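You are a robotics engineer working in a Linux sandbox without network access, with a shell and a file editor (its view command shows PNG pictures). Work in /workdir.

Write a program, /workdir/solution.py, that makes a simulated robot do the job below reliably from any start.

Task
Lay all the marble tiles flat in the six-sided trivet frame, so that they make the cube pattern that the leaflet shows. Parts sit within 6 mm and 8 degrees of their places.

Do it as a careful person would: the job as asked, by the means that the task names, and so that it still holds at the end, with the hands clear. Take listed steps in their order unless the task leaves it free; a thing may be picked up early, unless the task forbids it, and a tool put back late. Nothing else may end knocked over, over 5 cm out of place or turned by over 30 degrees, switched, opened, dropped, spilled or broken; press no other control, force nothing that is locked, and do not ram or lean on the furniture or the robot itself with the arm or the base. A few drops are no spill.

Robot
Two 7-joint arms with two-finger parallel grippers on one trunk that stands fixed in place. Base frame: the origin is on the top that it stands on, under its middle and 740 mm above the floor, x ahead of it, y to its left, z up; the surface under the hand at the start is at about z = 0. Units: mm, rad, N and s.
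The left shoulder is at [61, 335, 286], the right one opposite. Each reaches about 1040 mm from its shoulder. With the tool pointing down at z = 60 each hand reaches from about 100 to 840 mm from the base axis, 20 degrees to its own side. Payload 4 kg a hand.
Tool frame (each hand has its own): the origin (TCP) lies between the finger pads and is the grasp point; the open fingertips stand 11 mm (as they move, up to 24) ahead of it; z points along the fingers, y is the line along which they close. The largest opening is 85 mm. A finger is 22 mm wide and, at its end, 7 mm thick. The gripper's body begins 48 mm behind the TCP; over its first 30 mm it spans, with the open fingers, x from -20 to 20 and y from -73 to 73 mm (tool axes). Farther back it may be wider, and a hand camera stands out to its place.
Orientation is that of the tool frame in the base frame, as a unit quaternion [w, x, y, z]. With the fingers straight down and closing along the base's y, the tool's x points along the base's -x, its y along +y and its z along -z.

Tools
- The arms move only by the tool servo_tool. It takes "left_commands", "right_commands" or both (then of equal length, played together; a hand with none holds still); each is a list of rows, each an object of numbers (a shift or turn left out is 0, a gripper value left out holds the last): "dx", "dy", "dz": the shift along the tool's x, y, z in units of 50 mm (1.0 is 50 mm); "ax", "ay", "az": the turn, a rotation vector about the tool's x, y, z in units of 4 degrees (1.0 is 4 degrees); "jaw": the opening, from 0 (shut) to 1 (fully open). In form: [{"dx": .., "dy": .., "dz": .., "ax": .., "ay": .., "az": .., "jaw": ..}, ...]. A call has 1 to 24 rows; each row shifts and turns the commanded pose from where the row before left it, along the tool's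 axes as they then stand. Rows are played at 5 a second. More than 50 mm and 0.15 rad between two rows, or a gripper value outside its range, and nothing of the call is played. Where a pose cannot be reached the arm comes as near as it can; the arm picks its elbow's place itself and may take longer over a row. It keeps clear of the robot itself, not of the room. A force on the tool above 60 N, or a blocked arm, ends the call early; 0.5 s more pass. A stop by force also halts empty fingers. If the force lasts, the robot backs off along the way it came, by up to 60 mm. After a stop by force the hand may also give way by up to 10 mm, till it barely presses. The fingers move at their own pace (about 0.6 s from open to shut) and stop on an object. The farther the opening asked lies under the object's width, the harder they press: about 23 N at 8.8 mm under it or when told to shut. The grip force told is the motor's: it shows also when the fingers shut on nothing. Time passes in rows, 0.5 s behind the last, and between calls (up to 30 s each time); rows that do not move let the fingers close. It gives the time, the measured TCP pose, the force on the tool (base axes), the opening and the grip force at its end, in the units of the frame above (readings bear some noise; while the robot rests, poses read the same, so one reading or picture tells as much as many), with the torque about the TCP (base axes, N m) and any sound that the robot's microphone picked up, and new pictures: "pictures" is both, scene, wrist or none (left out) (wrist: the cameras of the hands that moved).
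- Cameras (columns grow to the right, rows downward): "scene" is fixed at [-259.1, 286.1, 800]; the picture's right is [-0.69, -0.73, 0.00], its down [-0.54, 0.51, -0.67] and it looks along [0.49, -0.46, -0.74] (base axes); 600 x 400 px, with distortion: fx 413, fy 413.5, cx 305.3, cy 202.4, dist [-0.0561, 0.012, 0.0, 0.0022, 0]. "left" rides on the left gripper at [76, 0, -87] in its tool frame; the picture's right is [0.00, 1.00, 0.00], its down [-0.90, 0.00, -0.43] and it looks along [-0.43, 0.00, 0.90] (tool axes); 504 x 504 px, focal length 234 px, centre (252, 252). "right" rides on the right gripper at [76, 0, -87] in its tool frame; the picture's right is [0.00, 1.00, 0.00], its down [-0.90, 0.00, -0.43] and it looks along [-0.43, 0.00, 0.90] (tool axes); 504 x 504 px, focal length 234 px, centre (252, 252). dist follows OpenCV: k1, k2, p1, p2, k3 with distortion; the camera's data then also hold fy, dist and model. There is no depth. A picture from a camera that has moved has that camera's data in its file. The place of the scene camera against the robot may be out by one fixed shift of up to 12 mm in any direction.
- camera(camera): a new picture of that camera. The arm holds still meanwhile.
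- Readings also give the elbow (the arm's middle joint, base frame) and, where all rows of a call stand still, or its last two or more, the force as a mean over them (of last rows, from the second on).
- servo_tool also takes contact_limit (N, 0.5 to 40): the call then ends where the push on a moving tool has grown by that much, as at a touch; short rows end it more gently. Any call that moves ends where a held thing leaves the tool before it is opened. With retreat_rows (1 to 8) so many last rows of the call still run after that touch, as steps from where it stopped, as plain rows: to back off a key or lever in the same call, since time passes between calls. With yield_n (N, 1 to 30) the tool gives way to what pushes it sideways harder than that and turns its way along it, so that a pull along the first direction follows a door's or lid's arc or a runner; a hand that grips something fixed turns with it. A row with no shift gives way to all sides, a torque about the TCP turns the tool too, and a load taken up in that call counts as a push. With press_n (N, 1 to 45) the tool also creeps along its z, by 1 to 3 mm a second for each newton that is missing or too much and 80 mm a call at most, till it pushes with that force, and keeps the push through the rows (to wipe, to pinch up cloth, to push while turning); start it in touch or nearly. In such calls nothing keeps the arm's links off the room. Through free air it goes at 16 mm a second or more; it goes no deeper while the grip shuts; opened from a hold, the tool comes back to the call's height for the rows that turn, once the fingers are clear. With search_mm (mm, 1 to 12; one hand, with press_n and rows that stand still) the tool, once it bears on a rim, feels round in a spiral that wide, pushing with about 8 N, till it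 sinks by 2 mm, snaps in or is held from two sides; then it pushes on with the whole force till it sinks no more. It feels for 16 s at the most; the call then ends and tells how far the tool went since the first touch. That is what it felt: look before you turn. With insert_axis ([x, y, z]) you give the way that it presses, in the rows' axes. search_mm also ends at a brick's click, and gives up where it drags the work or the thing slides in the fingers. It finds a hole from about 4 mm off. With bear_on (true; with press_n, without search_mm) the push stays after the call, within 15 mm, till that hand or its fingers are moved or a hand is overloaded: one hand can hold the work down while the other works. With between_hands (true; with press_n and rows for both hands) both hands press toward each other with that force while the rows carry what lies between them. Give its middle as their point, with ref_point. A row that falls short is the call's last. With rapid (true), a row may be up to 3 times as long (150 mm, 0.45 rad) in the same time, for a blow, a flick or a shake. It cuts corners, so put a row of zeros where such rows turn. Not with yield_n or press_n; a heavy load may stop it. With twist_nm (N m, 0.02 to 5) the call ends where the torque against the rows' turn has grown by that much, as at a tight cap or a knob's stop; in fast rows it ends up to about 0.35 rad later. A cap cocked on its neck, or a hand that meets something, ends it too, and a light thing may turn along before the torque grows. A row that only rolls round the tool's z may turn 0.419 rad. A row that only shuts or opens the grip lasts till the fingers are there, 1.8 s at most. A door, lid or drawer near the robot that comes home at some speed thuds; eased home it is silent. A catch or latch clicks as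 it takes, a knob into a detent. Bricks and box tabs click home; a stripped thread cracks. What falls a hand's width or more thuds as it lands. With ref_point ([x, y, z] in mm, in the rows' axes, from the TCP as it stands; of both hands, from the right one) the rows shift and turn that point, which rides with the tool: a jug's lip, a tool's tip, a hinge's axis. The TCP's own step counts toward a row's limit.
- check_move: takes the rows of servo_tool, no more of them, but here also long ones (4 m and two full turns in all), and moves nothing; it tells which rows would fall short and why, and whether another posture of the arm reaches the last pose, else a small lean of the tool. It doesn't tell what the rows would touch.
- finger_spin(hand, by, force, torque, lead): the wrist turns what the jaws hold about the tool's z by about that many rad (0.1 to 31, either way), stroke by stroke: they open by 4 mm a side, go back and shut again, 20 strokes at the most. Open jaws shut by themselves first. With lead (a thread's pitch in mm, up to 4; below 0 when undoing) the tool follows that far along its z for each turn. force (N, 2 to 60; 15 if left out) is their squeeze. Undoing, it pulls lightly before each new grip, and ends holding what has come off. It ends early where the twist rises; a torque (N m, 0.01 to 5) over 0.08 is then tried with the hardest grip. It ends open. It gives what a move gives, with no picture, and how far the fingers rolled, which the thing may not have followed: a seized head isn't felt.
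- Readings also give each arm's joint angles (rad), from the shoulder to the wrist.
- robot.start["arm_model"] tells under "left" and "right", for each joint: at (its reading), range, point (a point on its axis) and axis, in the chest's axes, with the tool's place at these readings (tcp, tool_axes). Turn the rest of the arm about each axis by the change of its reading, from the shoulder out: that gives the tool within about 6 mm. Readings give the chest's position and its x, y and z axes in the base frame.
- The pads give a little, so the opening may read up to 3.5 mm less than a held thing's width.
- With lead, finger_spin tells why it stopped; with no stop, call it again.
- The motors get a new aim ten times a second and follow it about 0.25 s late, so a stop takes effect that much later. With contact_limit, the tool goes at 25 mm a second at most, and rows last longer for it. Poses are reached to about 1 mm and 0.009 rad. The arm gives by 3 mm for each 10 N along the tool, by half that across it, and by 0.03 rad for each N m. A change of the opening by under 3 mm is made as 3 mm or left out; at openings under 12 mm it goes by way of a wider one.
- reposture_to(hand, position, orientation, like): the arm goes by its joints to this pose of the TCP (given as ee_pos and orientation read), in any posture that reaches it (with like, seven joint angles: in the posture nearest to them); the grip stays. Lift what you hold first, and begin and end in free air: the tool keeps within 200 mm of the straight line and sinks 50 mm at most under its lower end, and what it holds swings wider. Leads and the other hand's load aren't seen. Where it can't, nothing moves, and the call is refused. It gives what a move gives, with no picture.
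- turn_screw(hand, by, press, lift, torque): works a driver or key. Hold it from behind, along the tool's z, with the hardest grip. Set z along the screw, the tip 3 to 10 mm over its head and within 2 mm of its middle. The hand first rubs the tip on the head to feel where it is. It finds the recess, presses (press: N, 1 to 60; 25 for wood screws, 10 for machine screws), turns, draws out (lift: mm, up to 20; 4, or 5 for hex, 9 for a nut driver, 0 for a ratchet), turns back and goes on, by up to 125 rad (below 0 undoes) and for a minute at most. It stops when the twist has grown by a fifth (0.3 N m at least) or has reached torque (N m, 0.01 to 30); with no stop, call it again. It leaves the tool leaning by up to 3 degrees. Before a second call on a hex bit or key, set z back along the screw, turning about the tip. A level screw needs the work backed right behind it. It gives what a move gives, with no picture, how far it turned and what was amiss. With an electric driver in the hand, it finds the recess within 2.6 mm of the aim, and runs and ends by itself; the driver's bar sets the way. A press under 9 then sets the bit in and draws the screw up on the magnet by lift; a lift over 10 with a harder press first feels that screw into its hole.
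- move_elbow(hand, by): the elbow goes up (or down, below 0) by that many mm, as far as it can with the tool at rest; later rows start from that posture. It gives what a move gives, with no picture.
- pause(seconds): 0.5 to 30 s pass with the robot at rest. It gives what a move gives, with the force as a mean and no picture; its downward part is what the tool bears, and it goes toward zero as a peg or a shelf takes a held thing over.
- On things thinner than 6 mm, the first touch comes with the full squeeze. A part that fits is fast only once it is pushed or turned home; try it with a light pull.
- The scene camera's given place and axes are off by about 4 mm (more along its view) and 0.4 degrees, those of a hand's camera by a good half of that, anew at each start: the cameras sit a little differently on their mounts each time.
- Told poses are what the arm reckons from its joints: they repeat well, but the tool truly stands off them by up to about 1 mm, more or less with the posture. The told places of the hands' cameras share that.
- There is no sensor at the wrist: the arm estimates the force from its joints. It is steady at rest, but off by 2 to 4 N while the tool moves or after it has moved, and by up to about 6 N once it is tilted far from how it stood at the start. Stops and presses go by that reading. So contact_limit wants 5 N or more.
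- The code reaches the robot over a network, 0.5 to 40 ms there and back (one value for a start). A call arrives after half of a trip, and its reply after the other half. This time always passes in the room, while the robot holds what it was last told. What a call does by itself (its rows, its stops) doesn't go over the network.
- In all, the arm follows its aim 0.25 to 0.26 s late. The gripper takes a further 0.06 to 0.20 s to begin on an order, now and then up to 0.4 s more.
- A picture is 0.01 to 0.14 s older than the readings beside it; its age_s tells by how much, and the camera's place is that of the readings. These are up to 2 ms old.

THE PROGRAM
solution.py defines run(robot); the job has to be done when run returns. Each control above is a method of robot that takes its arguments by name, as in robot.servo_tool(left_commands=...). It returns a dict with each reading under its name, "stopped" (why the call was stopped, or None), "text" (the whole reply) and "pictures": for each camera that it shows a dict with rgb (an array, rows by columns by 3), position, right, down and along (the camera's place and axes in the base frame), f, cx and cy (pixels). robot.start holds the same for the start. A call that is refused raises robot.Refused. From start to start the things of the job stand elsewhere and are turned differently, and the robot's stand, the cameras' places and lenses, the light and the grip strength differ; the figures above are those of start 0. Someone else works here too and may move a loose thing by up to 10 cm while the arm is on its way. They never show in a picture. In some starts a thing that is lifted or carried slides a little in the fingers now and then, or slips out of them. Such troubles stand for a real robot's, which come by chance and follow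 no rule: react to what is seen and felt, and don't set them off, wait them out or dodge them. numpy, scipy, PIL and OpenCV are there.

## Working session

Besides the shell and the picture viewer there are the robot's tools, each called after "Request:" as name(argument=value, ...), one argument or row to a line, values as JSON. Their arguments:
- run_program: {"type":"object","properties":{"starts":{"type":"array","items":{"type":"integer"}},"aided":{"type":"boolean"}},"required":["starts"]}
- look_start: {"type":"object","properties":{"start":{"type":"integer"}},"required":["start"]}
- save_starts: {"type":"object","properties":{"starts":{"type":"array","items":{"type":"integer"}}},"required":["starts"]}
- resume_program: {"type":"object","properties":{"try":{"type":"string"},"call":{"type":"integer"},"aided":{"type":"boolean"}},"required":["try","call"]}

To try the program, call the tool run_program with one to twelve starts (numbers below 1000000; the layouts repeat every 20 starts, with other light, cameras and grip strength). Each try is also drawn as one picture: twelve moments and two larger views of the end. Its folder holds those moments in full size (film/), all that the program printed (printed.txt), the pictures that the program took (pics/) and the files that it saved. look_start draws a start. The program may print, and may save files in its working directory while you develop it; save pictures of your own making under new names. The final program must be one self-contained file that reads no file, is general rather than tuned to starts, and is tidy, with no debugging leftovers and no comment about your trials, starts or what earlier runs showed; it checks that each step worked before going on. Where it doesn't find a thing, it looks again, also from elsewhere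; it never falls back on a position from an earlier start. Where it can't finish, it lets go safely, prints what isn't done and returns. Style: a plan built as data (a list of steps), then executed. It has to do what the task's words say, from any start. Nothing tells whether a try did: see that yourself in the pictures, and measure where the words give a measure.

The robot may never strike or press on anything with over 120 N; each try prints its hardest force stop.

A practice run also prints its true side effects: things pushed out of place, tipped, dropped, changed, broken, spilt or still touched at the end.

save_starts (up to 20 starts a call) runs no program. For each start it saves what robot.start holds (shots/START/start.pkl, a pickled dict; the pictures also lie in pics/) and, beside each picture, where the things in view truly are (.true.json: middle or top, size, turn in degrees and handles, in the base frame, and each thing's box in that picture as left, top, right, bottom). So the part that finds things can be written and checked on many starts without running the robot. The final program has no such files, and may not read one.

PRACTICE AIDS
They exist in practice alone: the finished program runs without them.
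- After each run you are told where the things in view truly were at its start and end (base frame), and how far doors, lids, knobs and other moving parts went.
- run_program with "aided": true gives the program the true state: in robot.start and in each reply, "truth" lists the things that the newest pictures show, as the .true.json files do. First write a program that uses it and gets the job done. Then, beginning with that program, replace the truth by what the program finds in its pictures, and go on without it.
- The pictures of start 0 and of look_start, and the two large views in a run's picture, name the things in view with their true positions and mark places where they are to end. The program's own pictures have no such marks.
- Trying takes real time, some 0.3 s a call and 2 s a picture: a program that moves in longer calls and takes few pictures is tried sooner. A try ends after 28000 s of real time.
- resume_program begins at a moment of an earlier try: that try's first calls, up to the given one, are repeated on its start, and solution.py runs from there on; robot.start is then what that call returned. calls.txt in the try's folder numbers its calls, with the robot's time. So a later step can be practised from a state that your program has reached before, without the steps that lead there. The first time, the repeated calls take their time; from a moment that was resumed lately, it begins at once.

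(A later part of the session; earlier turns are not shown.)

```bash
cd /workdir && cat src/d_search.py
```

```text
# ---------------------------------------------------------------- finding

WIDE, NARROW = 0, 1
CHANCE = 0.3                            # how well edges and colours match where nothing is
SURE = 0.52                             # the share of an outline that has to lie on edges


@dataclass(eq=False)
class Tile:
    colour: str
    pose: np.ndarray

    @property
    def solid(self):
        return TILE_SOLID.at(self.pose)


class Search:
    """Rates many poses of a thing at once against some views, in which known solids may hide it."""

    def __init__(self, views, solids=()):
        self.views, self.narrow, self.wide = views, Terrain(solids, -3), Terrain(solids, 2)
        self.rng = np.random.default_rng(0)
        self.covers = [np.where(view.clear, -np.inf, np.inf).astype(np.float32) for view in views]
        for (view, cover), solid in itertools.product(zip(views, self.covers), solids):
            lid = Solid(solid.corners[np.argsort(solid.corners[:, 2])[len(solid.corners) // 2:]], None, None)
            np.maximum(cover, solid.top - 4, out=cover, where=view.covered([lid], 0))

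    def sightings(self, poses, points):
        """For each view: the poses in its axes, the rays to the points, their pixels and which of them show."""
        heights = carry_all(poses, points)[2]
        for view, cover in zip(self.views, self.covers):
            seen = np.linalg.inv(view.pose) @ poses
            spots = carry_all(seen, points)
            rays = spots[:2] / np.maximum(spots[2], 1)
            column, row = (np.clip(ray * view.focal + float(centre + 0.5), 0, int(size) - 1).astype(np.int32)
                           for ray, centre, size in zip(rays, view.centre, view.size))
            yield view, seen, rays, (row, column), heights > cover[row, column]

    def edge_rating(self, poses, outline, width):
        total, count = 0.0, 0.0
        for view, seen, rays, pixels, shown in self.sightings(poses, outline.middles):
            eyes = -np.einsum("nij,ni->nj", seen[:, :3, :3], seen[:, :3, 3])
            shown &= np.logical_or(*(eyes @ face.T > (face * outline.middles).sum(1) + 10 for face in outline.faces.swapaxes(0, 1)))
            runs = carry_all(seen * [1, 1, 1, 0], outline.halves)
            angles = np.arctan2(runs[1] - rays[1] * runs[2], runs[0] - rays[0] * runs[2])
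            directions = np.rint(angles * (View.DIRECTIONS / np.pi)).astype(np.int32) % View.DIRECTIONS
            total += ((view.edge_maps[width][(directions, *pixels)] / np.float32(255) - CHANCE) * shown).sum(1)
            count += shown.sum(1)
        return total / (count + 0.4 * len(outline.middles))

    def colour_ratings(self, poses):
        total, count = 0.0, 0.0
        for view, _, _, pixels, shown in self.sightings(poses, tile_grid(0.7, 3, TILE_HEIGHT / 4)):
            total += np.einsum("npc,np->nc", view.colour_map[pixels] - CHANCE, shown.astype(np.float32))
            count += shown.sum(1, keepdims=True)
        return total / (count + 3)

    def heights(self, poses):
        """How far tiles at these poses are above what they surely can't sink into, and above what may hold them up."""
        x, y, z = carry_all(poses, TILE_SKIN)
        return (z - self.narrow.under(x, y)).min(1), (z - np.maximum(self.wide.under(x, y), BOARD_TOP)).min(1)

    def tile_rating(self, poses, colours, width):
        looks = self.colour_ratings(poses)[:, [COLOURS.index(colour) for colour in colours]].max(1)
        above_lowest, above_highest = self.heights(poses)
        on_its_tip = ramp(np.abs(poses[:, 2, 0]), 0.7, 0.9)
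        unlikely = 2 * np.maximum(-above_lowest - 2.5, 0) + np.maximum(above_highest - 2.5, 0) + 8 * on_its_tip
        return self.edge_rating(poses, TILE_OUTLINE, width) + 0.4 * looks - 0.03 * unlikely

    def climb(self, poses, rate, spread, keep):
        """The best of the poses in each small cell, improved by a random search; the best comes first."""
        ratings = np.concatenate([rate(part, WIDE) for part in np.array_split(poses, len(poses) // 4000 + 1)])
        poses = poses[np.argsort(-ratings)[:20 * keep]]
        cells = np.c_[poses[:, :3, 3] // 10, poses[:, 2, 2] > 0.99]
        poses = poses[np.sort(np.unique(cells, axis=0, return_index=True)[1])[:keep]]
        for width, scale in [(WIDE, 1.0)] * 2 + [(WIDE, 0.6)] * 2 + [(NARROW, 0.4)] * 3 + [(NARROW, 0.2)] * 2:
            steps = self.rng.normal(size=(len(poses), 30, 6)) * spread * scale
            steps[:, 0] = 0
            tried = np.repeat(poses, 30, 0) @ motions(steps.reshape(-1, 6))
            ratings = rate(tried, width).reshape(-1, 30)
            poses = tried[30 * np.arange(len(poses)) + ratings.argmax(1)]
        order = np.argsort(-ratings.max(1))
        return poses[order], ratings.max(1)[order]

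    def scatter(self, area, density):
        """Level poses on the table, so many to a square mm, between two corners."""
        count = int(density * np.prod(np.subtract(area[1], area[0])))
        return motions(np.c_[self.rng.uniform(*area, (count, 2)), np.zeros((count, 3)), self.rng.uniform(0, 360, count)])

    def resting(self, area, density, steepest):
        """Poses of a tile in an area: flat, leaning by up to that angle and, if that is a right angle, on one of its sides."""
        poses = self.scatter(area, density)
        count = len(poses)
        kinds = self.rng.uniform(-0.35, 1.35 if steepest == 90 else 1, count)
        axes = np.where(kinds > 1, self.rng.choice([30, -30], count), self.rng.uniform(0, 360, count))
        poses = poses @ motions(np.c_[np.zeros((count, 3)), (toward(axes) * steepest * kinds.clip(0, 1) ** 1.5).T, np.zeros(count)])
        heights = np.hstack([self.heights(part) for part in np.array_split(poses, 50)])
        poses[:, 2, 3] = -self.rng.integers(2, size=count).choose(heights)
        return poses[poses[:, 2, 3] < LAID_TOP + TILE_WIDTH * 0.6]

    def tiles(self, zones, colours):
        poses = np.concatenate([self.resting(*zone) for zone in zones])
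        return self.climb(poses, lambda tried, width: self.tile_rating(tried, colours, width), (3, 2.5, 2.5, 6, 4, 6), 400)


def colour_of(pose, views, blockers, dark_enough=0.82):
    """A shine makes any marble look white, so it takes several views, and the one that shows most green or black decides."""
    shares, points = [], carry(pose, tile_grid(0.75, 6, TILE_HEIGHT / 4))
    for view in views:
        shown = view.clear[view.pixels(points)] & ~np.any([solid.hides(points, view.eye) for solid in blockers], axis=0)
        if shown.mean() > 0.4:
            shares.append(view.colour_map[view.pixels(points[shown])].mean(0))
    STATE['shares'] = np.max(shares + [np.zeros(3)], axis=0).round(2)  # DEV
    if len(shares) < 2:
        return None
    white, green, black = np.max(shares, axis=0)
    return "green" if green > 0.5 else "black" if black > dark_enough else "white" if white > 0.3 > black else None


def near(solids, pose, radius=130):
    return [solid for solid in solids if np.linalg.norm(solid.corners[:, :2].mean(0) - pose[:2, 3]) < radius]


def overlap(first, second):
    """How deep two tiles at these poses would stick in each other."""
    return -TILE_SOLID.at(first).distance(carry(second, np.vstack([TILE_SKIN * [1, 1, share] for share in (1, 0.5, 0)]))).min()


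def laid_flat(pose, solids):
    """The poses in which a tile could lie flat at that place: on one of the solids, or else on the table or a board."""
    flat = shift(*pose[:2, 3], TILE_HEIGHT / 2) @ turn(z=heading(pose))
    underside = carry(flat, tile_grid(0.7, 9, -TILE_HEIGHT / 2 - 1))
    tops = [solid.top for solid in solids if solid.bottom < pose[2, 3] and solid.distance(underside + solid.top * UP).min() < 0]
    return [shift(z=z) @ flat for z in ([max(tops)] if tops else [0, BOARD_TOP])]


def measure_tile(guess, views, blockers, doubt):
    """A tile's pose near the guess, and its support. It lies flat unless the views show otherwise."""
    pose, support = fit(TILE_OUTLINE, guess, views, (doubt, doubt, 1.5, 3, 3, 3), blockers)
    lean, height = min(tilt(pose), tilt(guess)), (pose[2, 3] + guess[2, 3]) / 2
    flat = min(laid_flat(pose, blockers), key=lambda flat: abs(flat[2, 3] - height))
    most_lean, most_height = (20, 10) if len(views) > 1 else (5, 5)
    if lean > most_lean or abs(flat[2, 3] - height) > most_height:
        return pose, support
    outlines = [TILE_OUTLINE, SLOT_OUTLINE] if abs(flat[2, 3] - FIXED_TILE[2, 3]) < 1 else [TILE_OUTLINE]
    best = max((fit(outline, flat, views, (doubt, doubt, 0.2, 0.1, 0.1, 3), blockers) for outline in outlines), key=lambda found: found[1])
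    return best if best[1] > support - 0.1 * ramp(lean, 18, 4) or tilt(pose) < 4 else (pose, support)


def find_tiles(views, solids, zones, colours, least):
    """The tiles in some zones apart from the known solids, the clearest first; least tells how clear one has to be at a pose."""
    found, tried = {}, []
    for guess, rating in zip(*Search(views, solids).tiles(zones, colours)):
        if rating < 0.28 or len(tried) > 70:
            break
        if sum(np.linalg.norm((guess - pose)[:3, 3]) < 8 for pose in tried) < 2:
            tried.append(guess)
            pose, support = measure_tile(guess @ turn(x=180 * (guess[2, 2] < 0)), views, near(solids, guess), 1.5)
            colour = colour_of(pose, views, near(solids, guess))
            support + rating > 0.9 and note('   cand', pose[:3, 3].round(1), round(tilt(pose)), round(rating, 2), round(support, 2), colour, STATE['shares'])  # DEV
            if colour and support > max(SURE, least(pose) - rating):
                found[Tile(colour, pose)] = rating + support - least(pose)
    tiles = []
    for tile in sorted(found, key=found.get, reverse=True):
        if all(apart(other.pose, tile.pose) > 25 and overlap(other.pose, tile.pose) < 4 for other in tiles):
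            tiles.append(tile)
    return tiles


def find_frame(views, area, contents):
    """The frame's likeliest pose; the tiles in it, given in its own axes, tell which way round it lies."""
    search = Search(views)
    poses, _ = search.climb(search.scatter(area, 0.5), lambda tried, width: search.edge_rating(tried, RIM_TOP_OUTLINE, width),
                            (3, 3, 0, 0, 0, 3), 40)
    ways = np.array([poses[0] @ turn(z=60 * k) for k in range(6)])
    ratings = sum(search.edge_rating(ways @ tile.pose, TILE_OUTLINE, WIDE)
                  + search.colour_ratings(ways @ tile.pose)[:, COLOURS.index(tile.colour)] for tile in contents)
    return ways[ratings.argmax()]


def find_leaflet(views):
    """Solids that take up the leaflet's room, if it is seen standing behind the work."""
    search = Search(views)
    poses = search.scatter(((300, -400), (680, 400)), 0.5)
    poses, _ = search.climb(poses[poses[:, 0, 0] > 0.85], lambda tried, width: search.edge_rating(tried, LEAFLET_OUTLINE, width),
                            (4, 4, 0, 0, 0, 1.5), 60)
    pose, support = fit(LEAFLET_OUTLINE, poses[0], views, (2, 2, 0, 0, 0.5, 0.5))
    note('   leaflet', pose[:2, 3].round(), round(heading(pose), 1), round(support, 2))  # DEV
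    return [solid.at(pose) for solid in LEAFLET_SOLIDS if support > SURE - 0.07]
```

```bash
cd /workdir && cat src/e_hand.py src/f_choose.py src/g_table.py
```

```text
# ---------------------------------------------------------------- moving

class Mishap(Exception):
    """Something didn't go as planned; the step is taken up again after a new look."""


DOWN = turn(x=180)
CAMERA = np.array([76.0, 0.0, -87.0])
FULLY_OPEN, TRAVEL_HEIGHT, TABLE_MIDDLE = 85.0, 110.0, np.array([400.0, 0.0])
FAST, STEADY, GENTLE, SLOW, CREEP = 42.0, 26.0, 13.0, 4.0, 2.0      # mm a row
READY_JOINTS = [0, -0.15, 0, 1.95, 0, 1.35, 0]
JITTER = np.diag([0.5, 0.5, 0.5, 0.3, 0.3, 0.3]) ** 2               # how exactly the arm takes up a pose
POSTS = np.array([(60, 330), (0, 0), (60, -330)])                   # the left shoulder, the trunk and the right shoulder
HEAD = np.array([0.0, 0.0, 420.0])
WRIST_LENGTH, NEAREST_WRIST, FARTHEST_WRIST = 309.5, 252.0, 722.0


def tool_at(x, y, z, angle=0.0):
    """The tool pointing down, with its camera toward the angle."""
    return shift(x, y, z) @ turn(z=angle) @ DOWN


def at_height(pose, z):
    return shift(z=z - pose[2, 3]) @ pose


class Hand:
    """One arm. Its moves are given as legs: pairs of a goal and a pace in mm a row."""

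    def __init__(self, robot, name):
        self.robot, self.name = robot, name
        self.side = 1 if name == "left" else -1
        self.shoulder = np.array([60.0, 330.0 * self.side, 286.0])
        self.parking = tool_at(260, 550 * self.side, 190)
        self.rng = np.random.default_rng(0)
        self.mount, self.mount_support, self.ready = None, 0.0, False
        self.read(robot.start)
        self.reset_aim()

    def read(self, reply):
        w, x, y, z = reply[self.name + "_orientation"]
        self.pose = shift(*reply[self.name + "_ee_pos"])
        self.pose[:3, :3] = Rotation.from_quat([x, y, z, w]).as_matrix()
        self.opening = reply[self.name + "_gripper_width"]
        self.elbow_swing = abs(reply[self.name + "_joint angles"][2])

    def reset_aim(self):
        self.aim, self.aim_doubt = self.pose, 4 * JITTER

    def track_aim(self, goal):
        """Rows build on the commanded pose, which isn't told: a Kalman filter estimates it from the readings."""
        change = np.linalg.inv(self.aim) @ goal
        lever = 100 * np.array([step_between(change, motion(step) @ change) for step in np.eye(6) / 100]).T
        doubt = lever @ self.aim_doubt @ lever.T + 0.03 * JITTER
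        gain = doubt @ np.linalg.inv(doubt + JITTER)
        self.aim, self.aim_doubt = goal @ motion(gain @ step_between(goal, self.pose)), doubt - gain @ doubt

    def wrist(self, pose):
        return carry(pose, [0, 0, -WRIST_LENGTH]) - self.shoulder

    def outward(self, point):
        """The direction from the shoulder to the point: the heading that suits the arm best there."""
        return np.degrees(np.arctan2(*(point[:2] - self.shoulder[:2])[::-1]))

    def strain(self, pose):
        """How awkward a pose is for this arm; infinite where it is out of reach or leans into the robot or the room."""
        wrist, stretch = self.wrist(pose) + self.shoulder, np.linalg.norm(self.wrist(pose))
        gaps = np.linalg.norm(np.array([carry(pose, CAMERA), wrist])[:, None, :2] - POSTS * [1, self.side], axis=2)
        if not NEAREST_WRIST <= stretch <= FARTHEST_WRIST or wrist[0] > max(480, pose[0, 3] + 10):
            return np.inf
        crowding = np.maximum([[170], [200]] - gaps, 0).sum() / 20 + 8 * ramp(gaps[1, 1:].min(), 140, 115)
        crowding += max(0, 340 - np.linalg.norm(wrist - HEAD)) / 40
        return (wrap(heading(pose) - self.outward(wrist)) / 90) ** 4 + crowding + max(0, stretch - 600) / 100

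    def within_reach(self, pose):
        """The pose, shifted out of the dead zone round the shoulder."""
        wrist = self.wrist(pose)
        needed = np.sqrt(max(0.0, (NEAREST_WRIST + 3) ** 2 - wrist[2] ** 2))
        return shift(*wrist[:2] * max(0.0, needed / np.linalg.norm(wrist[:2]) - 1)) @ pose

    def line(self, start, goal, pace):
        """Poses from start to goal; the heading goes the way round that keeps the last joint in its range."""
        ends = []
        for pose in (start, goal):
            upright = [*pose[:3, 3], wrap(heading(pose) + 45 * self.side) - 45 * self.side]
            ends.append(np.r_[upright, step_between(tool_at(*upright), pose)[3:]])
        span = ends[1] - ends[0]
        count = int(max(np.linalg.norm(span[:3]) / pace, np.linalg.norm(span[3:]) / min(7.5, 2 * pace))) + 1
        poses = [self.within_reach(tool_at(*way[:4]) @ turn(*way[4:])) for way in np.linspace(*ends, count + 1)[1:-1]] + [goal]
        longest = np.linalg.norm(np.diff([start] + poses, axis=0)[:, :3, 3], axis=1).max()
        return self.line(start, goal, 0.7 * pace) if longest > 49 and pace > SLOW else poses

    def rows(self, legs, stride=1):
        poses = [self.aim]
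        for goal, pace in legs:
            poses += self.line(poses[-1], goal, pace)[::-stride][::-1]
        steps = [step_between(*pair) / [50, 50, 50, 4, 4, 4] for pair in zip(poses, poses[1:])]
        return [dict(zip(("dx", "dy", "dz", "ax", "ay", "az"), step.tolist())) for step in steps]

    def can_reach(self, *goals):
        legs = [(goal, FAST) for goal in goals]
        rows = self.rows(legs, stride=len(self.rows(legs)) // (24 - len(legs)) + 1)
        return "fall short" not in self.robot.check_move(**{self.name + "_commands": rows})["text"]

    def move(self, *legs, opening=None, **limits):
        """Plays the legs; tells whether nothing stopped the tool or kept it short."""
        rows = self.rows(legs) or [{}]
        if opening is not None:
            rows[0]["jaw"] = opening / FULLY_OPEN
        for first in range(0, len(rows), 24):
            reply = self.robot.servo_tool(**{self.name + "_commands": rows[first:first + 24]}, **limits)
            self.read(reply)
            if reply["stopped"] or "out of reach" in reply["text"]:
                self.reset_aim()
                return False
        self.track_aim(legs[-1][0] if legs else self.aim)
        return True

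    def go(self, *legs, **options):
        """Moves to the last goal and makes up for any rest."""
        self.move(*legs, **options)
        goal = legs[-1][0]
        if 2 < np.abs(step_between(goal, self.pose)).max() < 15 and "contact_limit" not in options:
            self.move((goal, GENTLE))
        if np.abs(step_between(goal, self.pose)).max() > 2.5:
            raise Mishap(f"the {self.name} hand didn't get where it was sent")

    def stand_ready(self):
        """Takes up the posture, elbow on top, in which all headings toward the table are in the last joint's range."""
        self.rise()
        x, y = self.pose[:2, 3]
        self.move((tool_at(np.clip(x, 280, 400), y, 300, heading(self.pose)), FAST))
        position = [300, 330 * self.side, 320] + self.rng.uniform(-15, 15, 3)
        self.read(self.robot.reposture_to(hand=self.name, position=position.tolist(), orientation=[0, 1, 0, 0], like=READY_JOINTS))
        self.reset_aim()
        self.ready = np.linalg.norm(self.pose[:3, 3] - position) < 10

    def straighten(self):
        """The elbow wanders sideways over many moves, which narrows the reach."""
        if self.elbow_swing > 1.0:
            with suppress(self.robot.Refused):
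                self.stand_ready()

    def lift(self, height):
        """Goes straight up; where the robot itself is in the way, up and toward the middle of the table."""
        goal = at_height(self.aim, height)
        inward = TABLE_MIDDLE - goal[:2, 3]
        return any(self.move((shift(*way * inward / np.linalg.norm(inward)) @ goal, GENTLE)) for way in (0, 15, 40))

    def rise(self):
        """Backs off along the fingers, then up to where nothing on the table is in the way."""
        if self.pose[2, 3] < TRAVEL_HEIGHT - 8:
            back = self.aim @ shift(z=-25)
            if not self.move((back, GENTLE), (at_height(back, max(back[2, 3], TRAVEL_HEIGHT)), STEADY)):
                self.lift(TRAVEL_HEIGHT)

    @property
    def parked(self):
        return np.linalg.norm((self.pose - self.parking)[:3, 3]) < 30

    def park(self):
        if self.parked:
            return
        self.rise()
        if not self.move((self.parking, FAST), opening=FULLY_OPEN) or self.elbow_swing > 0.5:
            with suppress(self.robot.Refused):
                self.stand_ready()
            self.go((self.parking, FAST))

    def look(self):
        picture = self.robot.camera(camera=self.name)["pictures"][self.name]
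        if self.mount is None or (self.mount_support < 0.9 and self.opening > 80):
            mount, support = camera_mount(picture, self.pose, self.opening)
            if support >= self.mount_support:
                self.mount, self.mount_support = mount, support
        return View(picture, self.pose @ self.mount, [solid.at(self.pose) for solid in gripper_solids(self.opening)])


# ---------------------------------------------------------------- choosing

OPENING_COSTS = {54.0: 0.0, 48.0: 0.4, 44.0: 1.2, 42.0: 2.5}
RELEASE_OPENING = 45.0
TIP = fingertip(TILE_WIDTH)


def gripper_skin(opening):
    """Points on those parts of the hand that come near the table."""
    tip, half = fingertip(opening), opening / 2
    side = [(x, half + y, tip - 2 * (abs(x) > 10)) for x in (-11, -8, -3, 3, 8, 11) for y in (0, 3.5, 7)]
    side += [(x, half + y, tip - z) for x in (-9, 0, 9) for y, z in ((12, 12), (17, 25), (25, 45))]
    side += [(x, y, -48) for x in (-20, 20) for y in (50, 73)] + [(90, 20, -70)]
    return np.vstack([side, np.multiply(side, [1, -1, 1])])


def headroom(terrain, poses, *openings):
    """How far the hand stays above the terrain, and above any board, at each of the poses."""
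    x, y, z = carry_all(np.array(poses), np.vstack([gripper_skin(opening) for opening in openings]))
    return (z - np.maximum(terrain.under(x, y), BOARD_TOP)).min(1)


@dataclass
class Grip:
    """A way to hold a tile across two opposite sides; tool is the tool's pose in the tile's axes."""
    cost: float
    tool: np.ndarray
    opening: float
    fit_to_lay: bool


def grips(pose, terrain):
    """The best grip on a tile for each direction of approach. To be laid, a tile has to be held by its top third."""
    offsets = np.array([(x, 0, -z - TIP, 0, 0, 0) for x in (0, 4, -4, 8, -8, 12, -12) for z in (-5, -2, 0, 1, 2, 3, 4, 5, 7, 9)])
    pad = [(x, TIP - z) for x in np.arange(-10, 11, 2) for z in np.arange(0.5, 24)]
    pads = np.array([[(x, way * (TILE_WIDTH / 2 - 0.5), z) for x, z in pad] for way in (1, -1)])
    for across in (30, -30, 150, -150):
        up = (pose @ turn(z=across))[2]
        plumb = round(np.degrees(np.arctan2(up[0], up[2])))
        for lean in {0} | {plumb + more for more in (0, 12, -12, 24, -24, 35, -35)}:
            tools = turn(z=across) @ turn(y=lean) @ DOWN @ motions(offsets)
            area = 2 * np.all([TILE_SOLID.distance(np.dstack(carry_all(tools, points))) < 0 for points in pads], 0).sum(1)
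            depth = TILE_HEIGHT / 2 - carry_all(tools, gripper_skin(TILE_WIDTH))[2].min(1)
            hold = 6 * ramp(area - 40 * (tilt(pose) > 5), 130, -5) + 0.05 * np.abs(offsets[:, 0]) + ramp(depth, 6, 10) + 0.02 * depth
            costs = np.array([np.where((area >= 30) & (headroom(terrain, pose @ tools, opening, TILE_WIDTH) > 1), hold + cost, np.inf)
                              for opening, cost in OPENING_COSTS.items()])
            opening, best = np.unravel_index(costs.argmin(), costs.shape)
            slant = tilt(pose @ tools[best])
            if np.isfinite(costs.min()) and slant < 48:
                yield Grip(costs.min() + abs(lean) / 25 + (slant / 30) ** 2, tools[best], list(OPENING_COSTS)[opening],
                           depth[best] < 8.5 and abs(lean) < 26)


def viewpoints(hand, centre, terrain, rng, count=4):
    """Tool poses from which the camera sees round a point from well apart, and what they cost together."""
    ring = np.array([(*(centre + radius * toward(angle)), RIM_TOP) for radius in (30, 60, 110) for angle in range(0, 360, 45)])
    options = []
    for x, y, z, angle in rng.uniform((-140, -140, 125, -110), (140, 140, 240, 110), (500, 4)):
        position = centre + (x, y)
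        pose = tool_at(*position, z, hand.outward(position) + angle)
        ahead, aside, below = (carry(np.linalg.inv(pose), ring) - CAMERA).T
        unseen = np.mean((ahead > 0.36 * below) | (ahead < -0.62 * below) | (np.abs(aside) > 0.75 * below))
        sight = carry(pose, CAMERA) - ring.mean(0)
        if 170 < position[0] < max(centre[0], 320) and headroom(terrain, [pose], FULLY_OPEN)[0] > 20:
            options.append([min(hand.strain(pose), 50) + 12 * unseen + np.linalg.norm(sight) / 70, pose, sight[:2] / sight[2]])
    chosen = []
    while options and len(chosen) < count:
        chosen.append(list(min(options, key=lambda option: option[0])))
        for option in options:
            option[0] += 5 * ramp(np.linalg.norm(option[2] - chosen[-1][2]), 0.6, 0)
    return sum(option[0] for option in chosen), sorted((option[1] for option in chosen), key=heading)


def above(pose):
    """Where the hand waits and looks before it goes down to a pose."""
    return shift(z=40) @ pose @ shift(z=-20)


# ---------------------------------------------------------------- keeping track

WHOLE_TABLE = ((50, -540), (560, 540))


def around(centre, radius):
    return np.clip([centre - radius, centre + radius], *WHOLE_TABLE)


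def facing(place, pose):
    """The place, turned end for end if that is nearer to how the pose lies."""
    return place @ turn(z=180 * (place[:3, 0] @ pose[:3, 0] < 0))


class Table:
    """What is known of the frame and the tiles."""

    def __init__(self):
        self.frame, self.leaflet, self.loose = None, [], []
        self.laid = {}                  # the filled slots, each with its tile's pose in the frame's axes
        self.disproved = []             # where a closer look has shown no tile
        self.vain_searches = 0

    def contents(self):
        return [Tile("white", FIXED_TILE)] + [Tile(slot.colour, slot.pose()) for slot in self.laid]

    def frame_solids(self, frame):
        return [solid.at(frame) for solid in FRAME_SOLIDS + [tile.solid for tile in self.contents()]]

    def solids(self, but=None):
        """Everything known, but for one tile."""
        tiles = [tile.solid.at(self.frame) for tile in self.contents()] + [tile.solid for tile in self.loose]
        others = [solid for solid in tiles if but is None or solid.distance(but.pose[:3, 3]) > -3]
        return [solid.at(self.frame) for solid in FRAME_SOLIDS] + others + self.leaflet

    def open_slots(self, colour):
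        return [slot for slot in PATTERN if slot.colour == colour and slot not in self.laid]

    def missing(self):
        """How many tiles of each colour are neither laid nor known to lie anywhere."""
        return Counter({colour: len(self.open_slots(colour)) for colour in COLOURS}) - Counter(tile.colour for tile in self.loose)

    def strays(self):
        """Loose tiles in or on the frame, the highest first."""
        outline = Solid.prism(hexagon(RIM_OUTSIDE), -10, 200).at(self.frame)
        return sorted((tile for tile in self.loose if outline.distance(carry(tile.pose, TILE_SKIN)).min() < -2),
                      key=lambda tile: -tile.pose[2, 3])

    def entry(self, slot):
        """Where a tile comes down for the slot: a little aside, as far from the laid tiles as can be."""
        place, neighbours = self.frame @ slot.pose(TILE_SIDE), [tile.solid.at(self.frame) for tile in self.contents()]
        poses = [place] + [shift(*5 * toward(angle)) @ place for angle in range(0, 360, 30)]
        return min(poses, key=lambda pose: sum(np.exp(-solid.distance(carry(pose, tile_grid(0.93, 7, 0))).min()) for solid in neighbours))

    def measure_frame(self, guess, views, held=()):
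        outline = sum((TILE_OUTLINE.at(slot.pose(), 0.3) for slot in self.laid), FRAME_OUTLINE)
        blockers = self.frame_solids(guess) + near([tile.solid for tile in self.loose], guess, 170) + list(held)
        pose, support = fit(outline, guess, views, (2.5, 2.5, 0.2, 0, 0, 1.5), blockers)
        return shift(*pose[:2, 3]) @ turn(z=heading(pose)), support

    def align(self, views):
        """The arm's readings are a little off in each posture; this shifts the views so that they agree about the frame."""
        for view in views:
            pose, support = self.measure_frame(self.frame, [view])
            if support > SURE and apart(pose, self.frame) < 5:
                view.pose = shift(*(self.frame - pose)[:2, 3]) @ view.pose

    def follow_frame(self, views, held=()):
        """Measures the frame anew, searching for it if it isn't where it was; tells how far its rim has moved."""
        before = self.frame
        pose, support = (None, 0.0) if before is None else self.measure_frame(before, views, held)
        note('   frame support', round(support, 2))  # DEV
        if support < SURE + 0.08:
            area = WHOLE_TABLE if before is None else around(before[:2, 3], 125)
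            other = self.measure_frame(find_frame(views, area, self.contents()), views, held)
            note('   frame search', other[0][:2, 3].round(1), round(heading(other[0]), 1), round(other[1], 2))  # DEV
            if other[1] > support + 0.08:
                pose, support = other
        if support < SURE - 0.07:
            raise Mishap("the frame isn't seen")
        self.frame = pose
        return np.inf if before is None else apart(before, pose) + 1.5 * abs(wrap(heading(pose) - heading(before)))

    def sits(self, pose, slot, slack=7.0):
        """Whether a tile lies flat on the frame's floor, within the slack of the slot."""
        x, y, z, *turned = np.abs(step_between(facing(self.frame @ slot.pose(), pose), pose))
        return np.hypot(x, y) < slack and z < 4 and tilt(pose) < 6 and turned[2] < 1.3 * slack

    def beside(self, tile, slot):
        """Whether a tile reaches down into the frame near the slot, about the right way round."""
        place = self.frame @ slot.pose()
        return apart(tile.pose, place) < 25 and abs(wrap(heading(tile.pose) - heading(place), 180)) < 32 and tile.solid.bottom < RIM_TOP - 2

    def record(self, tile):
        for slot in self.open_slots(tile.colour):
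            if self.sits(tile.pose, slot):
                self.laid[slot] = np.linalg.inv(self.frame) @ tile.pose
                return
        self.loose.append(tile)

    def forget(self, tile):
        self.loose.remove(tile)
        self.disproved.append(tile.pose)

    def look_for(self, tile, views):
        """Records the tile if the views show it about there. One view isn't enough to judge its colour."""
        blockers = near(self.solids(), tile.pose)
        pose, support = measure_tile(tile.pose, views, blockers, 2)
        note('   shows', tile.colour, tile.pose[:3, 3].round(), step_between(tile.pose, pose).round(1), round(support, 2), colour_of(pose, views, blockers, 0.55), STATE['shares'])  # DEV
        if support > SURE and (len(views) == 1 or colour_of(pose, views, blockers, 0.55) == tile.colour):
            self.record(Tile(tile.colour, pose))

    def least_clearness(self, pose):
        """The longer the search is in vain, the fainter a sign of a tile is followed up, but not where that has failed."""
        return max(0.88, 1.03 - 0.025 * self.vain_searches) + 0.08 * sum(apart(pose, other) < 12 for other in self.disproved)

    def add_missing(self, views, *zones):
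        if self.missing():
            for tile in find_tiles(views, self.solids(), zones, list(self.missing()), self.least_clearness):
                if self.missing()[tile.colour]:
                    self.record(tile)
        self.vain_searches = self.vain_searches + 1 if self.missing() else 0

    def take_stock(self, views, centre):
        """Finds the missing tiles round a point, and checks that the known ones there haven't moved."""
        zones = (around(centre, 120 if self.vain_searches else 80), 8, 90), (around(centre, 135), 1.5, 30)
        self.add_missing(views, *zones)
        missing = self.missing()
        loose = [tile for tile in self.loose if apart(tile.pose, shift(*centre)) < 80]
        laid = {slot: Tile(slot.colour, self.frame @ pose) for slot, pose in self.laid.items()
                if apart(self.frame @ pose, shift(*centre)) < 80}
        for tile in loose:
            self.loose.remove(tile)
            self.look_for(tile, views)
        for slot, tile in laid.items():
            del self.laid[slot]
            self.look_for(tile, views)
        if self.missing() != missing:
            self.add_missing(views, *zones)
        for tile in [*laid.values(), *loose]:
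            if self.missing()[tile.colour] and self.lying_on(tile):
                self.record(tile)

    def lying_on(self, tile):
        """The loose tiles that lie over this one's place without being in it."""
        return [other for other in self.loose if overlap(shift(z=TILE_HEIGHT) @ tile.pose, other.pose) > 2
                and overlap(tile.pose, other.pose) < 4]
```

```bash
cd /workdir && cat src/h_job.py
```

```text
# ---------------------------------------------------------------- working

class Worker:
    """Does the steps of the plan, with one hand at a time."""

    def __init__(self, robot):
        self.hands = [Hand(robot, name) for name in ("left", "right")]
        self.hand = self.hands[0]
        self.table = Table()
        self.rng = np.random.default_rng(0)
        self.held = None                # the tile in the hand, with its pose in the tool's axes
        self.spot = np.array([280.0, 0.0])
        self.unclear = False            # whether that spot has to be looked at before the work goes on
        self.overview, self.failed_poses, self.pushes, self.inspected = [], [], Counter(), False

    def use(self, hand):
        for other in self.hands:
            if other is not hand:
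                other.park()
        self.hand = hand
        return hand

    def work_at(self, spot):
        self.spot, self.unclear = spot, True

    # Looking

    def survey(self):
        """Looks over the whole table, from a little elsewhere each time, for the frame, the leaflet and the tiles."""
        table, views = self.table, []
        for hand in sorted(self.hands, key=lambda hand: hand is not self.hand):
            self.use(hand).rise()
            for x, y, z in ((300, 330, 300), (335, 120, 280), (205, 130, 260), (215, 400, 280)):
                hand.move((tool_at(*[x, y * hand.side] + self.rng.uniform(-15, 15, 2), z), FAST), opening=FULLY_OPEN)
                views.append(hand.look())
        self.overview = views
        table.leaflet = find_leaflet(views) or table.leaflet
        table.follow_frame(views)
        table.add_missing(views, (WHOLE_TABLE, 0.5, 20))
        table.add_missing(views, (WHOLE_TABLE, 1.5, 90))
        note('survey', [(t.colour, t.pose[:3, 3].round().tolist()) for t in table.loose], table.missing())  # DEV

    def views_of(self, centre):
        choices = [(*viewpoints(hand, centre, Terrain(self.table.leaflet, 30), self.rng), hand) for hand in self.hands]
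        _, poses, hand = min(choices, key=lambda choice: choice[0] + 3 * (choice[2] is not self.hand))
        self.use(hand).rise()
        views = []
        for pose in poses:
            hand.move((pose, FAST), opening=FULLY_OPEN)
            views.append(hand.look())
        return views

    def look_around(self):
        """Looks from several sides at the spot where the hand was last at work."""
        table, centre = self.table, self.spot
        note('look around', centre.round())  # DEV
        views = self.views_of(centre)
        if apart(table.frame, shift(*centre)) < 150:
            table.align(views)
            try:
                table.follow_frame(views)
            except Mishap:
                self.survey()
            table.align(views)
        table.take_stock(views, centre)
        self.unclear = False
        note('stock', len(self.table.laid), [(t.colour, t.pose[:3, 3].round().tolist()) for t in self.table.loose if apart(t.pose, shift(*centre)) < 150], self.table.missing())  # DEV

    def catch_up(self):
        """After a mishap: gets the hand free, and finds out where everything is now."""
        if self.held:
            spot = self.spot
            self.put_down()
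            self.work_at(self.spot if self.unclear else spot)
        if self.unclear:
            self.look_around()
        for look in (self.look_around, self.survey):
            if self.table.missing():
                look()

    # Choosing

    def reluctance(self, pose):
        """A cost for trying again what has already failed."""
        steps = [step_between(pose, failed) for failed in self.failed_poses]
        return 2.0 * sum(np.linalg.norm(step[:3]) < 15 and np.linalg.norm(step[3:]) < 20 for step in steps)

    def first_reachable(self, options):
        """The cheapest option, given as (cost, hand, tool poses, result), whose poses the arm can go through."""
        options = [list(option) for option in options if np.isfinite(option[0])]
        for _ in range(min(len(options), 20)):
            _, hand, poses, result = options.pop(int(np.argmin([option[0] for option in options])))
            self.use(hand)
            if hand.can_reach(*poses):
                return result
            for option in options:
                option[0] += 0.7 * (option[1] is hand) * sum(
                    np.linalg.norm(step_between(*pair)) < 20 for pair in zip(option[2], poses)) / len(poses) * 2
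        return None

    def choose_grip(self, tiles, slot):
        """A tile, a grip on it and which way round it goes into the slot; None for that if it has to be set down first."""
        table, picks, lays = self.table, [], []
        for tile in tiles:
            for grip, hand in itertools.product(grips(tile.pose, Terrain(table.solids(but=tile), 1)), self.hands):
                pose = tile.pose @ grip.tool
                cost = grip.cost + hand.strain(pose) + self.reluctance(pose) + 0.5 * (hand is not self.hand)
                picks.append((cost, hand, [above(pose), pose, shift(z=30) @ pose], (tile, grip, None)))
        easiest, beside_slot = min((pick[0] for pick in picks), default=0), Terrain(table.frame_solids(table.frame) + table.leaflet, 2)
        for (cost, hand, poses, (tile, grip, _)), way in itertools.product(picks, (turn(), turn(z=180))):
            if grip.fit_to_lay and tile.colour == slot.colour and cost < easiest + 6:
                pose = table.frame @ slot.pose() @ way @ grip.tool
                fall = max(0.0, -headroom(beside_slot, [pose], RELEASE_OPENING)[0])
                cost += hand.strain(pose) + apart(poses[1], pose) / 300 + (fall / 12 if fall < 8 else np.inf)
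                lays.append((cost, hand, poses + [shift(z=26) @ pose, pose], (tile, grip, way)))
        return self.first_reachable(lays) or self.first_reachable(picks)

    def free_spots(self):
        """Even places on the table or a board with room for a tile and the fingers, each with a cost."""
        terrain = Terrain(self.table.solids(), 55)
        ring = np.array([(*radius * toward(angle), 4) for radius in (15, 30, 42) for angle in range(0, 360, 20)])
        for x, y in itertools.product(range(190, 341, 25), range(-450, 451, 25)):
            pixels = [(view, view.pixels(ring + (x, y, 0))) for view in self.overview]
            unevenness = [np.ptp(view.image[where], axis=0).max() for view, where in pixels if view.clear[where].all()]
            if unevenness and not terrain.under(x, y):
                yield np.median(unevenness) / 10 + abs(y) / 150, shift(x, y)

    # Handling

    def pick(self, tile, grip):
        """Takes a tile, looking at it from above and again when the fingers stand round it."""
        hand, table = self.hand, self.table
        note('PICK', tile.colour, tile.pose[:3, 3].round(1), 'tilt', round(tilt(tile.pose)), hand.name, 'cost', round(grip.cost, 1), 'open', grip.opening, 'lean', round(tilt(grip.tool)), grip.fit_to_lay)  # DEV
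        self.work_at(tile.pose[:2, 3])
        hand.go((above(tile.pose @ grip.tool), FAST), opening=grip.opening)
        self.confirm(tile, 3)
        goal = tile.pose @ grip.tool
        self.failed_poses.append(goal)
        hand.go((goal @ shift(z=-20), STEADY))
        hand.go((goal, SLOW), contact_limit=8)
        self.confirm(tile, 1.5)
        hand.move(opening=0)
        if abs(hand.opening - TILE_WIDTH) > 2.5:
            hand.move(opening=max(grip.opening, min(hand.opening + 5, FULLY_OPEN)))
            table.forget(tile)
            raise Mishap("the fingers didn't close on two sides of the tile")
        along, _, down, _, pitch, _ = step_between(hand.pose @ shift(z=TIP), tile.pose @ grip.tool @ shift(z=TIP))
        self.held = Tile(tile.colour, shift(along, 0, down + TIP) @ turn(y=pitch) @ shift(z=-TIP) @ np.linalg.inv(grip.tool))
        self.failed_poses.pop()
        table.loose.remove(tile)

    def confirm(self, tile, doubt):
        pose, support = measure_tile(tile.pose, [self.hand.look()], near(self.table.solids(but=tile), tile.pose), doubt)
        note('   confirm', step_between(tile.pose, pose).round(1), round(support, 2))  # DEV
        if support < SURE - 0.07:
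            self.table.forget(tile)
            raise Mishap(f"the {tile.colour} tile isn't where it was seen")
        tile.pose = pose

    def bring(self, *legs, **limits):
        """Moves with a tile in the hand; tells whether the tool arrived."""
        arrived = self.hand.move(*legs, **limits)
        self.work_at((self.hand.pose @ self.held.pose)[:2, 3])
        if self.hand.opening < TILE_WIDTH - 6:
            self.held = None
            raise Mishap("the tile slipped out of the fingers")
        return arrived

    def carry_over(self, goal):
        """Carries the tile to above a tool pose, no higher than it takes to clear everything."""
        hand = self.hand
        clear = 8 + max([LAID_TOP] + [tile.solid.top for tile in self.table.loose])
        start, end = (shift(z=clear - self.held.solid.at(pose).bottom) @ pose for pose in (hand.aim, goal))
        height = max(start[2, 3], end[2, 3], hand.aim[2, 3])
        if not self.bring((at_height(start, height), GENTLE), (end, STEADY)):
            hand.lift(height + 5)
            if not self.bring((end, STEADY)):
                raise Mishap("the way with the tile is blocked")

    def check_held(self, view):
        """Follows the tile if it has slid or tipped in the fingers; tells how far it has."""
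        pads, in_pads = self.hand.pose @ shift(z=TIP), shift(z=-TIP) @ self.held.pose
        fits = [fit(TILE_OUTLINE.at(in_pads), pads, [view], (4, 0.4, down, 0.3, pitch, 0.4))
                for down, pitch in ((0.2, 0.3), (1.5, 0.3), (1.5, 5))]
        enough = max(support for _, support in fits) - 0.12
        pose, support = next(found for found in fits if found[1] > min(enough, 0.68))
        along, _, down, _, pitch, _ = step_between(pads, pose) * (support > SURE - 0.07)
        note('   held', np.round([f[1] for f in fits], 2), np.round([along, down, pitch], 1), (shift(along, 0, down + TIP) @ turn(y=pitch) @ in_pads)[:3, 3].round(1) - carry(np.linalg.inv(self.hand.pose), truly(self.hand.robot, pads)['centre']).round(1), truly(self.hand.robot, pads)['tilt'])  # DEV
        self.held.pose = shift(along, 0, down + TIP) @ turn(y=pitch) @ in_pads
        return np.linalg.norm([along, down, pitch / 2])

    def check_aim(self):
        """Measures the held tile and the frame in one picture; tells by how much they have moved."""
        view = self.hand.look()
        slid = self.check_held(view)
        return slid + self.table.follow_frame([view], [self.held.solid.at(self.hand.pose)])

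    def way_into(self, slot, way):
        """The legs into a slot: down beside the neighbours, up against them, down inside the rim, and a hair back.

        They end where the fingertips stand just above the neighbours, or the tile just above the floor.
        """
        frame, tool = self.table.frame, way @ np.linalg.inv(self.held.pose)
        snug, place = (frame @ slot.pose(pitch) for pitch in (TILE_SIDE, PITCH))
        last = max(1.0, 1.2 - headroom(Terrain(self.table.frame_solids(frame), 2), [place @ tool], RELEASE_OPENING, TILE_WIDTH)[0])
        over_rim = max(last, RIM_TOP - FLOOR_TOP + 4)
        return [(shift(z=height) @ pose @ tool, pace) for pose, height, pace in (
            (self.table.entry(slot), over_rim, SLOW), (snug, over_rim, CREEP), (snug, max(last, 7), SLOW), (place, last, CREEP))]

    def insert(self, slot, way):
        hand, table = self.hand, self.table
        for attempt in range(5):
            self.carry_over(self.way_into(slot, way)[0][0])
            if self.check_aim() > 6:
                continue
            legs = self.way_into(slot, way)
            stray = shift(*self.rng.normal(size=2) * attempt * 0.4)
            self.bring((at_height(legs[0][0], hand.aim[2, 3]), SLOW), *[(stray @ pose, pace) for pose, pace in legs], contact_limit=10)
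            down = hand.pose[2, 3] < legs[-1][0][2, 3] + 2 or self.held.solid.at(hand.pose).bottom < RIM_TOP - 3
            if down and self.check_aim() < 4:
                break
        else:
            raise Mishap("the tile doesn't go into its slot")
        self.let_go()
        views = [hand.look()]
        table.follow_frame(views)
        table.look_for(Tile(slot.colour, table.frame @ slot.pose()), views)
        if slot not in table.laid:
            raise Mishap("the tile doesn't lie flat in its slot")
        self.unclear = False

    def let_go(self):
        self.hand.move(opening=RELEASE_OPENING)
        self.held = None
        self.hand.rise()

    def put_down(self):
        """Sets the held tile down on a free spot, as flat as the hand can lean."""
        hand, options = self.hand, []
        up = self.held.pose[:3, 2] * -np.sign(self.held.pose[2, 2])
        lean = np.clip(np.degrees(np.arctan2(up[0], -up[2])), -40, 40)
        for (cost, spot), angle in itertools.product(self.free_spots(), (0, 40, -40, 80, -80)):
            pose = tool_at(0, 0, 0, hand.outward(spot[:2, 3]) + angle) @ turn(y=lean)
            corners = self.held.solid.at(pose).corners
            pose = spot @ shift(*-corners[:, :2].mean(0), -corners[:, 2].min()) @ pose
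            options.append((cost + hand.strain(pose) + apart(pose, hand.pose) / 300
                            + min(other.strain(tool_at(*spot[:2, 3], 40, other.outward(spot[:2, 3]))) for other in self.hands),
                            hand, [shift(z=30) @ hand.aim, shift(z=40) @ pose, pose], pose))
        goal = self.first_reachable(options)
        note('PUT DOWN', goal is not None and goal[:3, 3].round(), round(lean))  # DEV
        try:
            if goal is not None:
                self.carry_over(goal)
        finally:
            if self.held:
                self.set_down()

    def set_down(self):
        """Lowers the held tile till it touches, and lets go."""
        hand = self.hand
        goal = shift(z=-self.held.solid.at(hand.aim).bottom) @ hand.aim
        self.bring((shift(z=BOARD_TOP + 3) @ goal, SLOW), (goal, CREEP), contact_limit=6)
        tile = Tile(self.held.colour, hand.pose @ self.held.pose)
        self.let_go()
        if tilt(tile.pose) < 5 and tile.pose[2, 3] < FLOOR_TOP + 5:
            self.table.loose.append(tile)
            self.unclear = False

    def plan_push(self, tile, goals):
        """Where the shut fingers start, touch and end to push a tile to the first of the level goals that they can."""
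        solids, options = self.table.solids(but=tile), []
        wide, narrow, corners = Terrain(solids, 1), Terrain(solids, -4), tile.solid.corners
        for rank, goal in enumerate(goals):
            level = shift(*tile.pose[:2, 3], goal[2, 3]) @ turn(z=heading(tile.pose))
            step = step_between(level, goal)
            x, y, z = carry_all(level @ motions(np.linspace(step * (tilt(tile.pose) > 6), step, 6)), TILE_SKIN)
            if (narrow.under(x, y) - z).max() > 4:
                continue
            for across, along, way in itertools.product((30, -30, 150, -150), (0, 5, 10, 15, 20), (0, 180)):
                side = turn(z=across) @ shift(along * np.sign(np.sin(np.radians(2 * across))), -TILE_WIDTH / 2)
                finger = shift(0, -6.7, 3 + fingertip(0)) @ turn(z=way) @ DOWN
                juts = -carry(np.linalg.inv(level @ side), corners)[:, 1].min()
                poses = [level @ side @ shift(y=-juts - gap) @ finger for gap in (3.5, 0)] + [goal @ side @ finger]
                start, touch, end = shift(z=max(0, 1.2 - headroom(wide, poses, 0).min())) @ poses
                contact = (tile.pose @ side @ shift(z=TILE_HEIGHT / 2))[2, 3] - (start[2, 3] - fingertip(0))
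                square = toward(across + 90) @ step[:2] / np.linalg.norm(step[:2])
                if square > 0.65 and contact > 3:
                    options += [(3 * rank - 3 * square + abs(along - 5) / 8 + hand.strain(start) + self.reluctance(start),
                                 hand, [above(start), start, end], (start, touch, end)) for hand in self.hands]
        return self.first_reachable(options)

    def plan_homing(self, tile, slot):
        """A push that takes a tile in the frame to the slot, at once or first along one of its sides."""
        home, sides = facing(self.table.frame @ slot.pose(), tile.pose), toward(np.array([30, -30]))
        offsets = (sides * np.linalg.solve(sides, step_between(home, tile.pose)[:2])).T
        goals = [home] + [home @ shift(*offset) for offset in sorted(offsets, key=np.linalg.norm)]
        return self.plan_push(tile, [goal for goal in goals if apart(goal, tile.pose) > 1.0])

    def push(self, tile, start, touch, end):
        hand = self.hand
        note('PUSH', tile.pose[:3, 3].round(1), step_between(touch, end).round(1))  # DEV
        self.work_at(tile.pose[:2, 3])
        hand.go((above(start), FAST), (start @ shift(z=-20), STEADY), opening=0)
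        hand.go((start, SLOW), contact_limit=8)
        hand.move((touch, CREEP), (end, CREEP), contact_limit=8)
        hand.move((shift(*(start - touch)[:3, 3] / 2) @ hand.aim, SLOW))
        hand.rise()

    def push_home(self, tile, steepest):
        """Pushes a loose tile that lies or leans beside a slot of its colour into it; tells whether it has."""
        for slot in self.table.open_slots(tile.colour):
            if self.table.beside(tile, slot) and tilt(tile.pose) < steepest and (poses := self.plan_homing(tile, slot)):
                self.table.loose.remove(tile)
                self.push(tile, *poses)
                return True
        return False

    def tidy_up(self, next_slot):
        """Pushes home a laid tile that is a little off or juts into the way to the next slot; tells whether it has."""
        table = self.table
        for slot, pose in table.laid.items():
            tile = Tile(slot.colour, table.frame @ pose)
            amiss = not table.sits(tile.pose, slot, 4) or overlap(table.entry(next_slot), tile.pose) > 1
            if amiss and self.pushes[slot] < 2 and (poses := self.plan_homing(tile, slot)):
                self.pushes[slot] += 1
                self.push(tile, *poses)
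                return True
        return False

    def shove(self, tile):
        """Pushes a tile that can't be gripped into its slot, or else a little in any direction that is free."""
        if self.push_home(tile, steepest=45):
            return
        level = laid_flat(tile.pose, self.table.solids(but=tile))[-1]
        poses = self.plan_push(tile, [shift(*18 * toward(angle)) @ level for angle in self.rng.permutation(range(0, 360, 15))])
        self.table.loose.remove(tile)
        if not poses:
            self.work_at(tile.pose[:2, 3])
            raise Mishap(f"no {tile.colour} tile can be gripped")
        self.push(tile, *poses)

    # The steps

    def fill(self, slot):
        """One go at a slot: lays a tile there, or does what has to be done first."""
        self.catch_up()
        table, self.inspected = self.table, False
        if slot in table.laid:
            return
        note('FILL', slot)  # DEV
        self.hand.rise()
        self.hand.straighten()
        strays = table.strays()[:1]
        if self.push_home(*strays, steepest=6) if strays else self.tidy_up(slot):
            return
        tiles = strays or [tile for tile in table.loose if tile.colour == slot.colour]
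        tiles = [tile for tile in tiles if not table.lying_on(tile)] or [other for tile in tiles for other in table.lying_on(tile)]
        if not tiles:
            raise Mishap(f"no {slot.colour} tile is seen")
        choice = self.choose_grip(tiles, slot)
        if not choice:
            return self.shove(self.rng.choice(tiles))
        tile, grip, way = choice
        self.pick(tile, grip)
        if way is None:
            self.put_down()
        else:
            self.insert(slot, way)

    def inspect(self):
        self.work_at(self.table.frame[:2, 3])
        self.catch_up()
        self.inspected = True

    def withdraw(self):
        if self.held:
            self.put_down()
        for hand in self.hands:
            hand.park()


# ---------------------------------------------------------------- the plan

@dataclass
class Step:
    name: str
    act: Callable
    done: Callable
    tries: int


def make_plan(worker):
    table = worker.table
    return [
        *(Step(f"bring the {hand.name} arm into its working posture", hand.stand_ready,
               lambda hand=hand: hand.ready, 3) for hand in worker.hands),
        Step("find the frame and the tiles", worker.survey, lambda: table.frame is not None, 3),
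        *(Step(f"lay tile {number} ({slot.colour})", partial(worker.fill, slot),
               lambda slot=slot: slot in table.laid, 12) for number, slot in enumerate(PATTERN, 1)),
        Step("inspect the pattern", worker.inspect, lambda: worker.inspected, 4),
        Step("take the hands away", worker.withdraw, lambda: all(hand.parked for hand in worker.hands), 3),
    ]


def run(robot):
    plan = make_plan(Worker(robot))
    while step := next((step for step in plan if step.tries and not step.done()), None):
        step.tries -= 1
        try:
            step.act()
        except (Mishap, robot.Refused) as trouble:
            print(f"{step.name}: {trouble}")
            note('MISHAP', step.name, trouble)  # DEV
    undone = [step.name for step in plan if not step.done()]
    print("Not done: " + "; ".join(undone) if undone else "All tiles lie in the frame in the cube pattern.")
```

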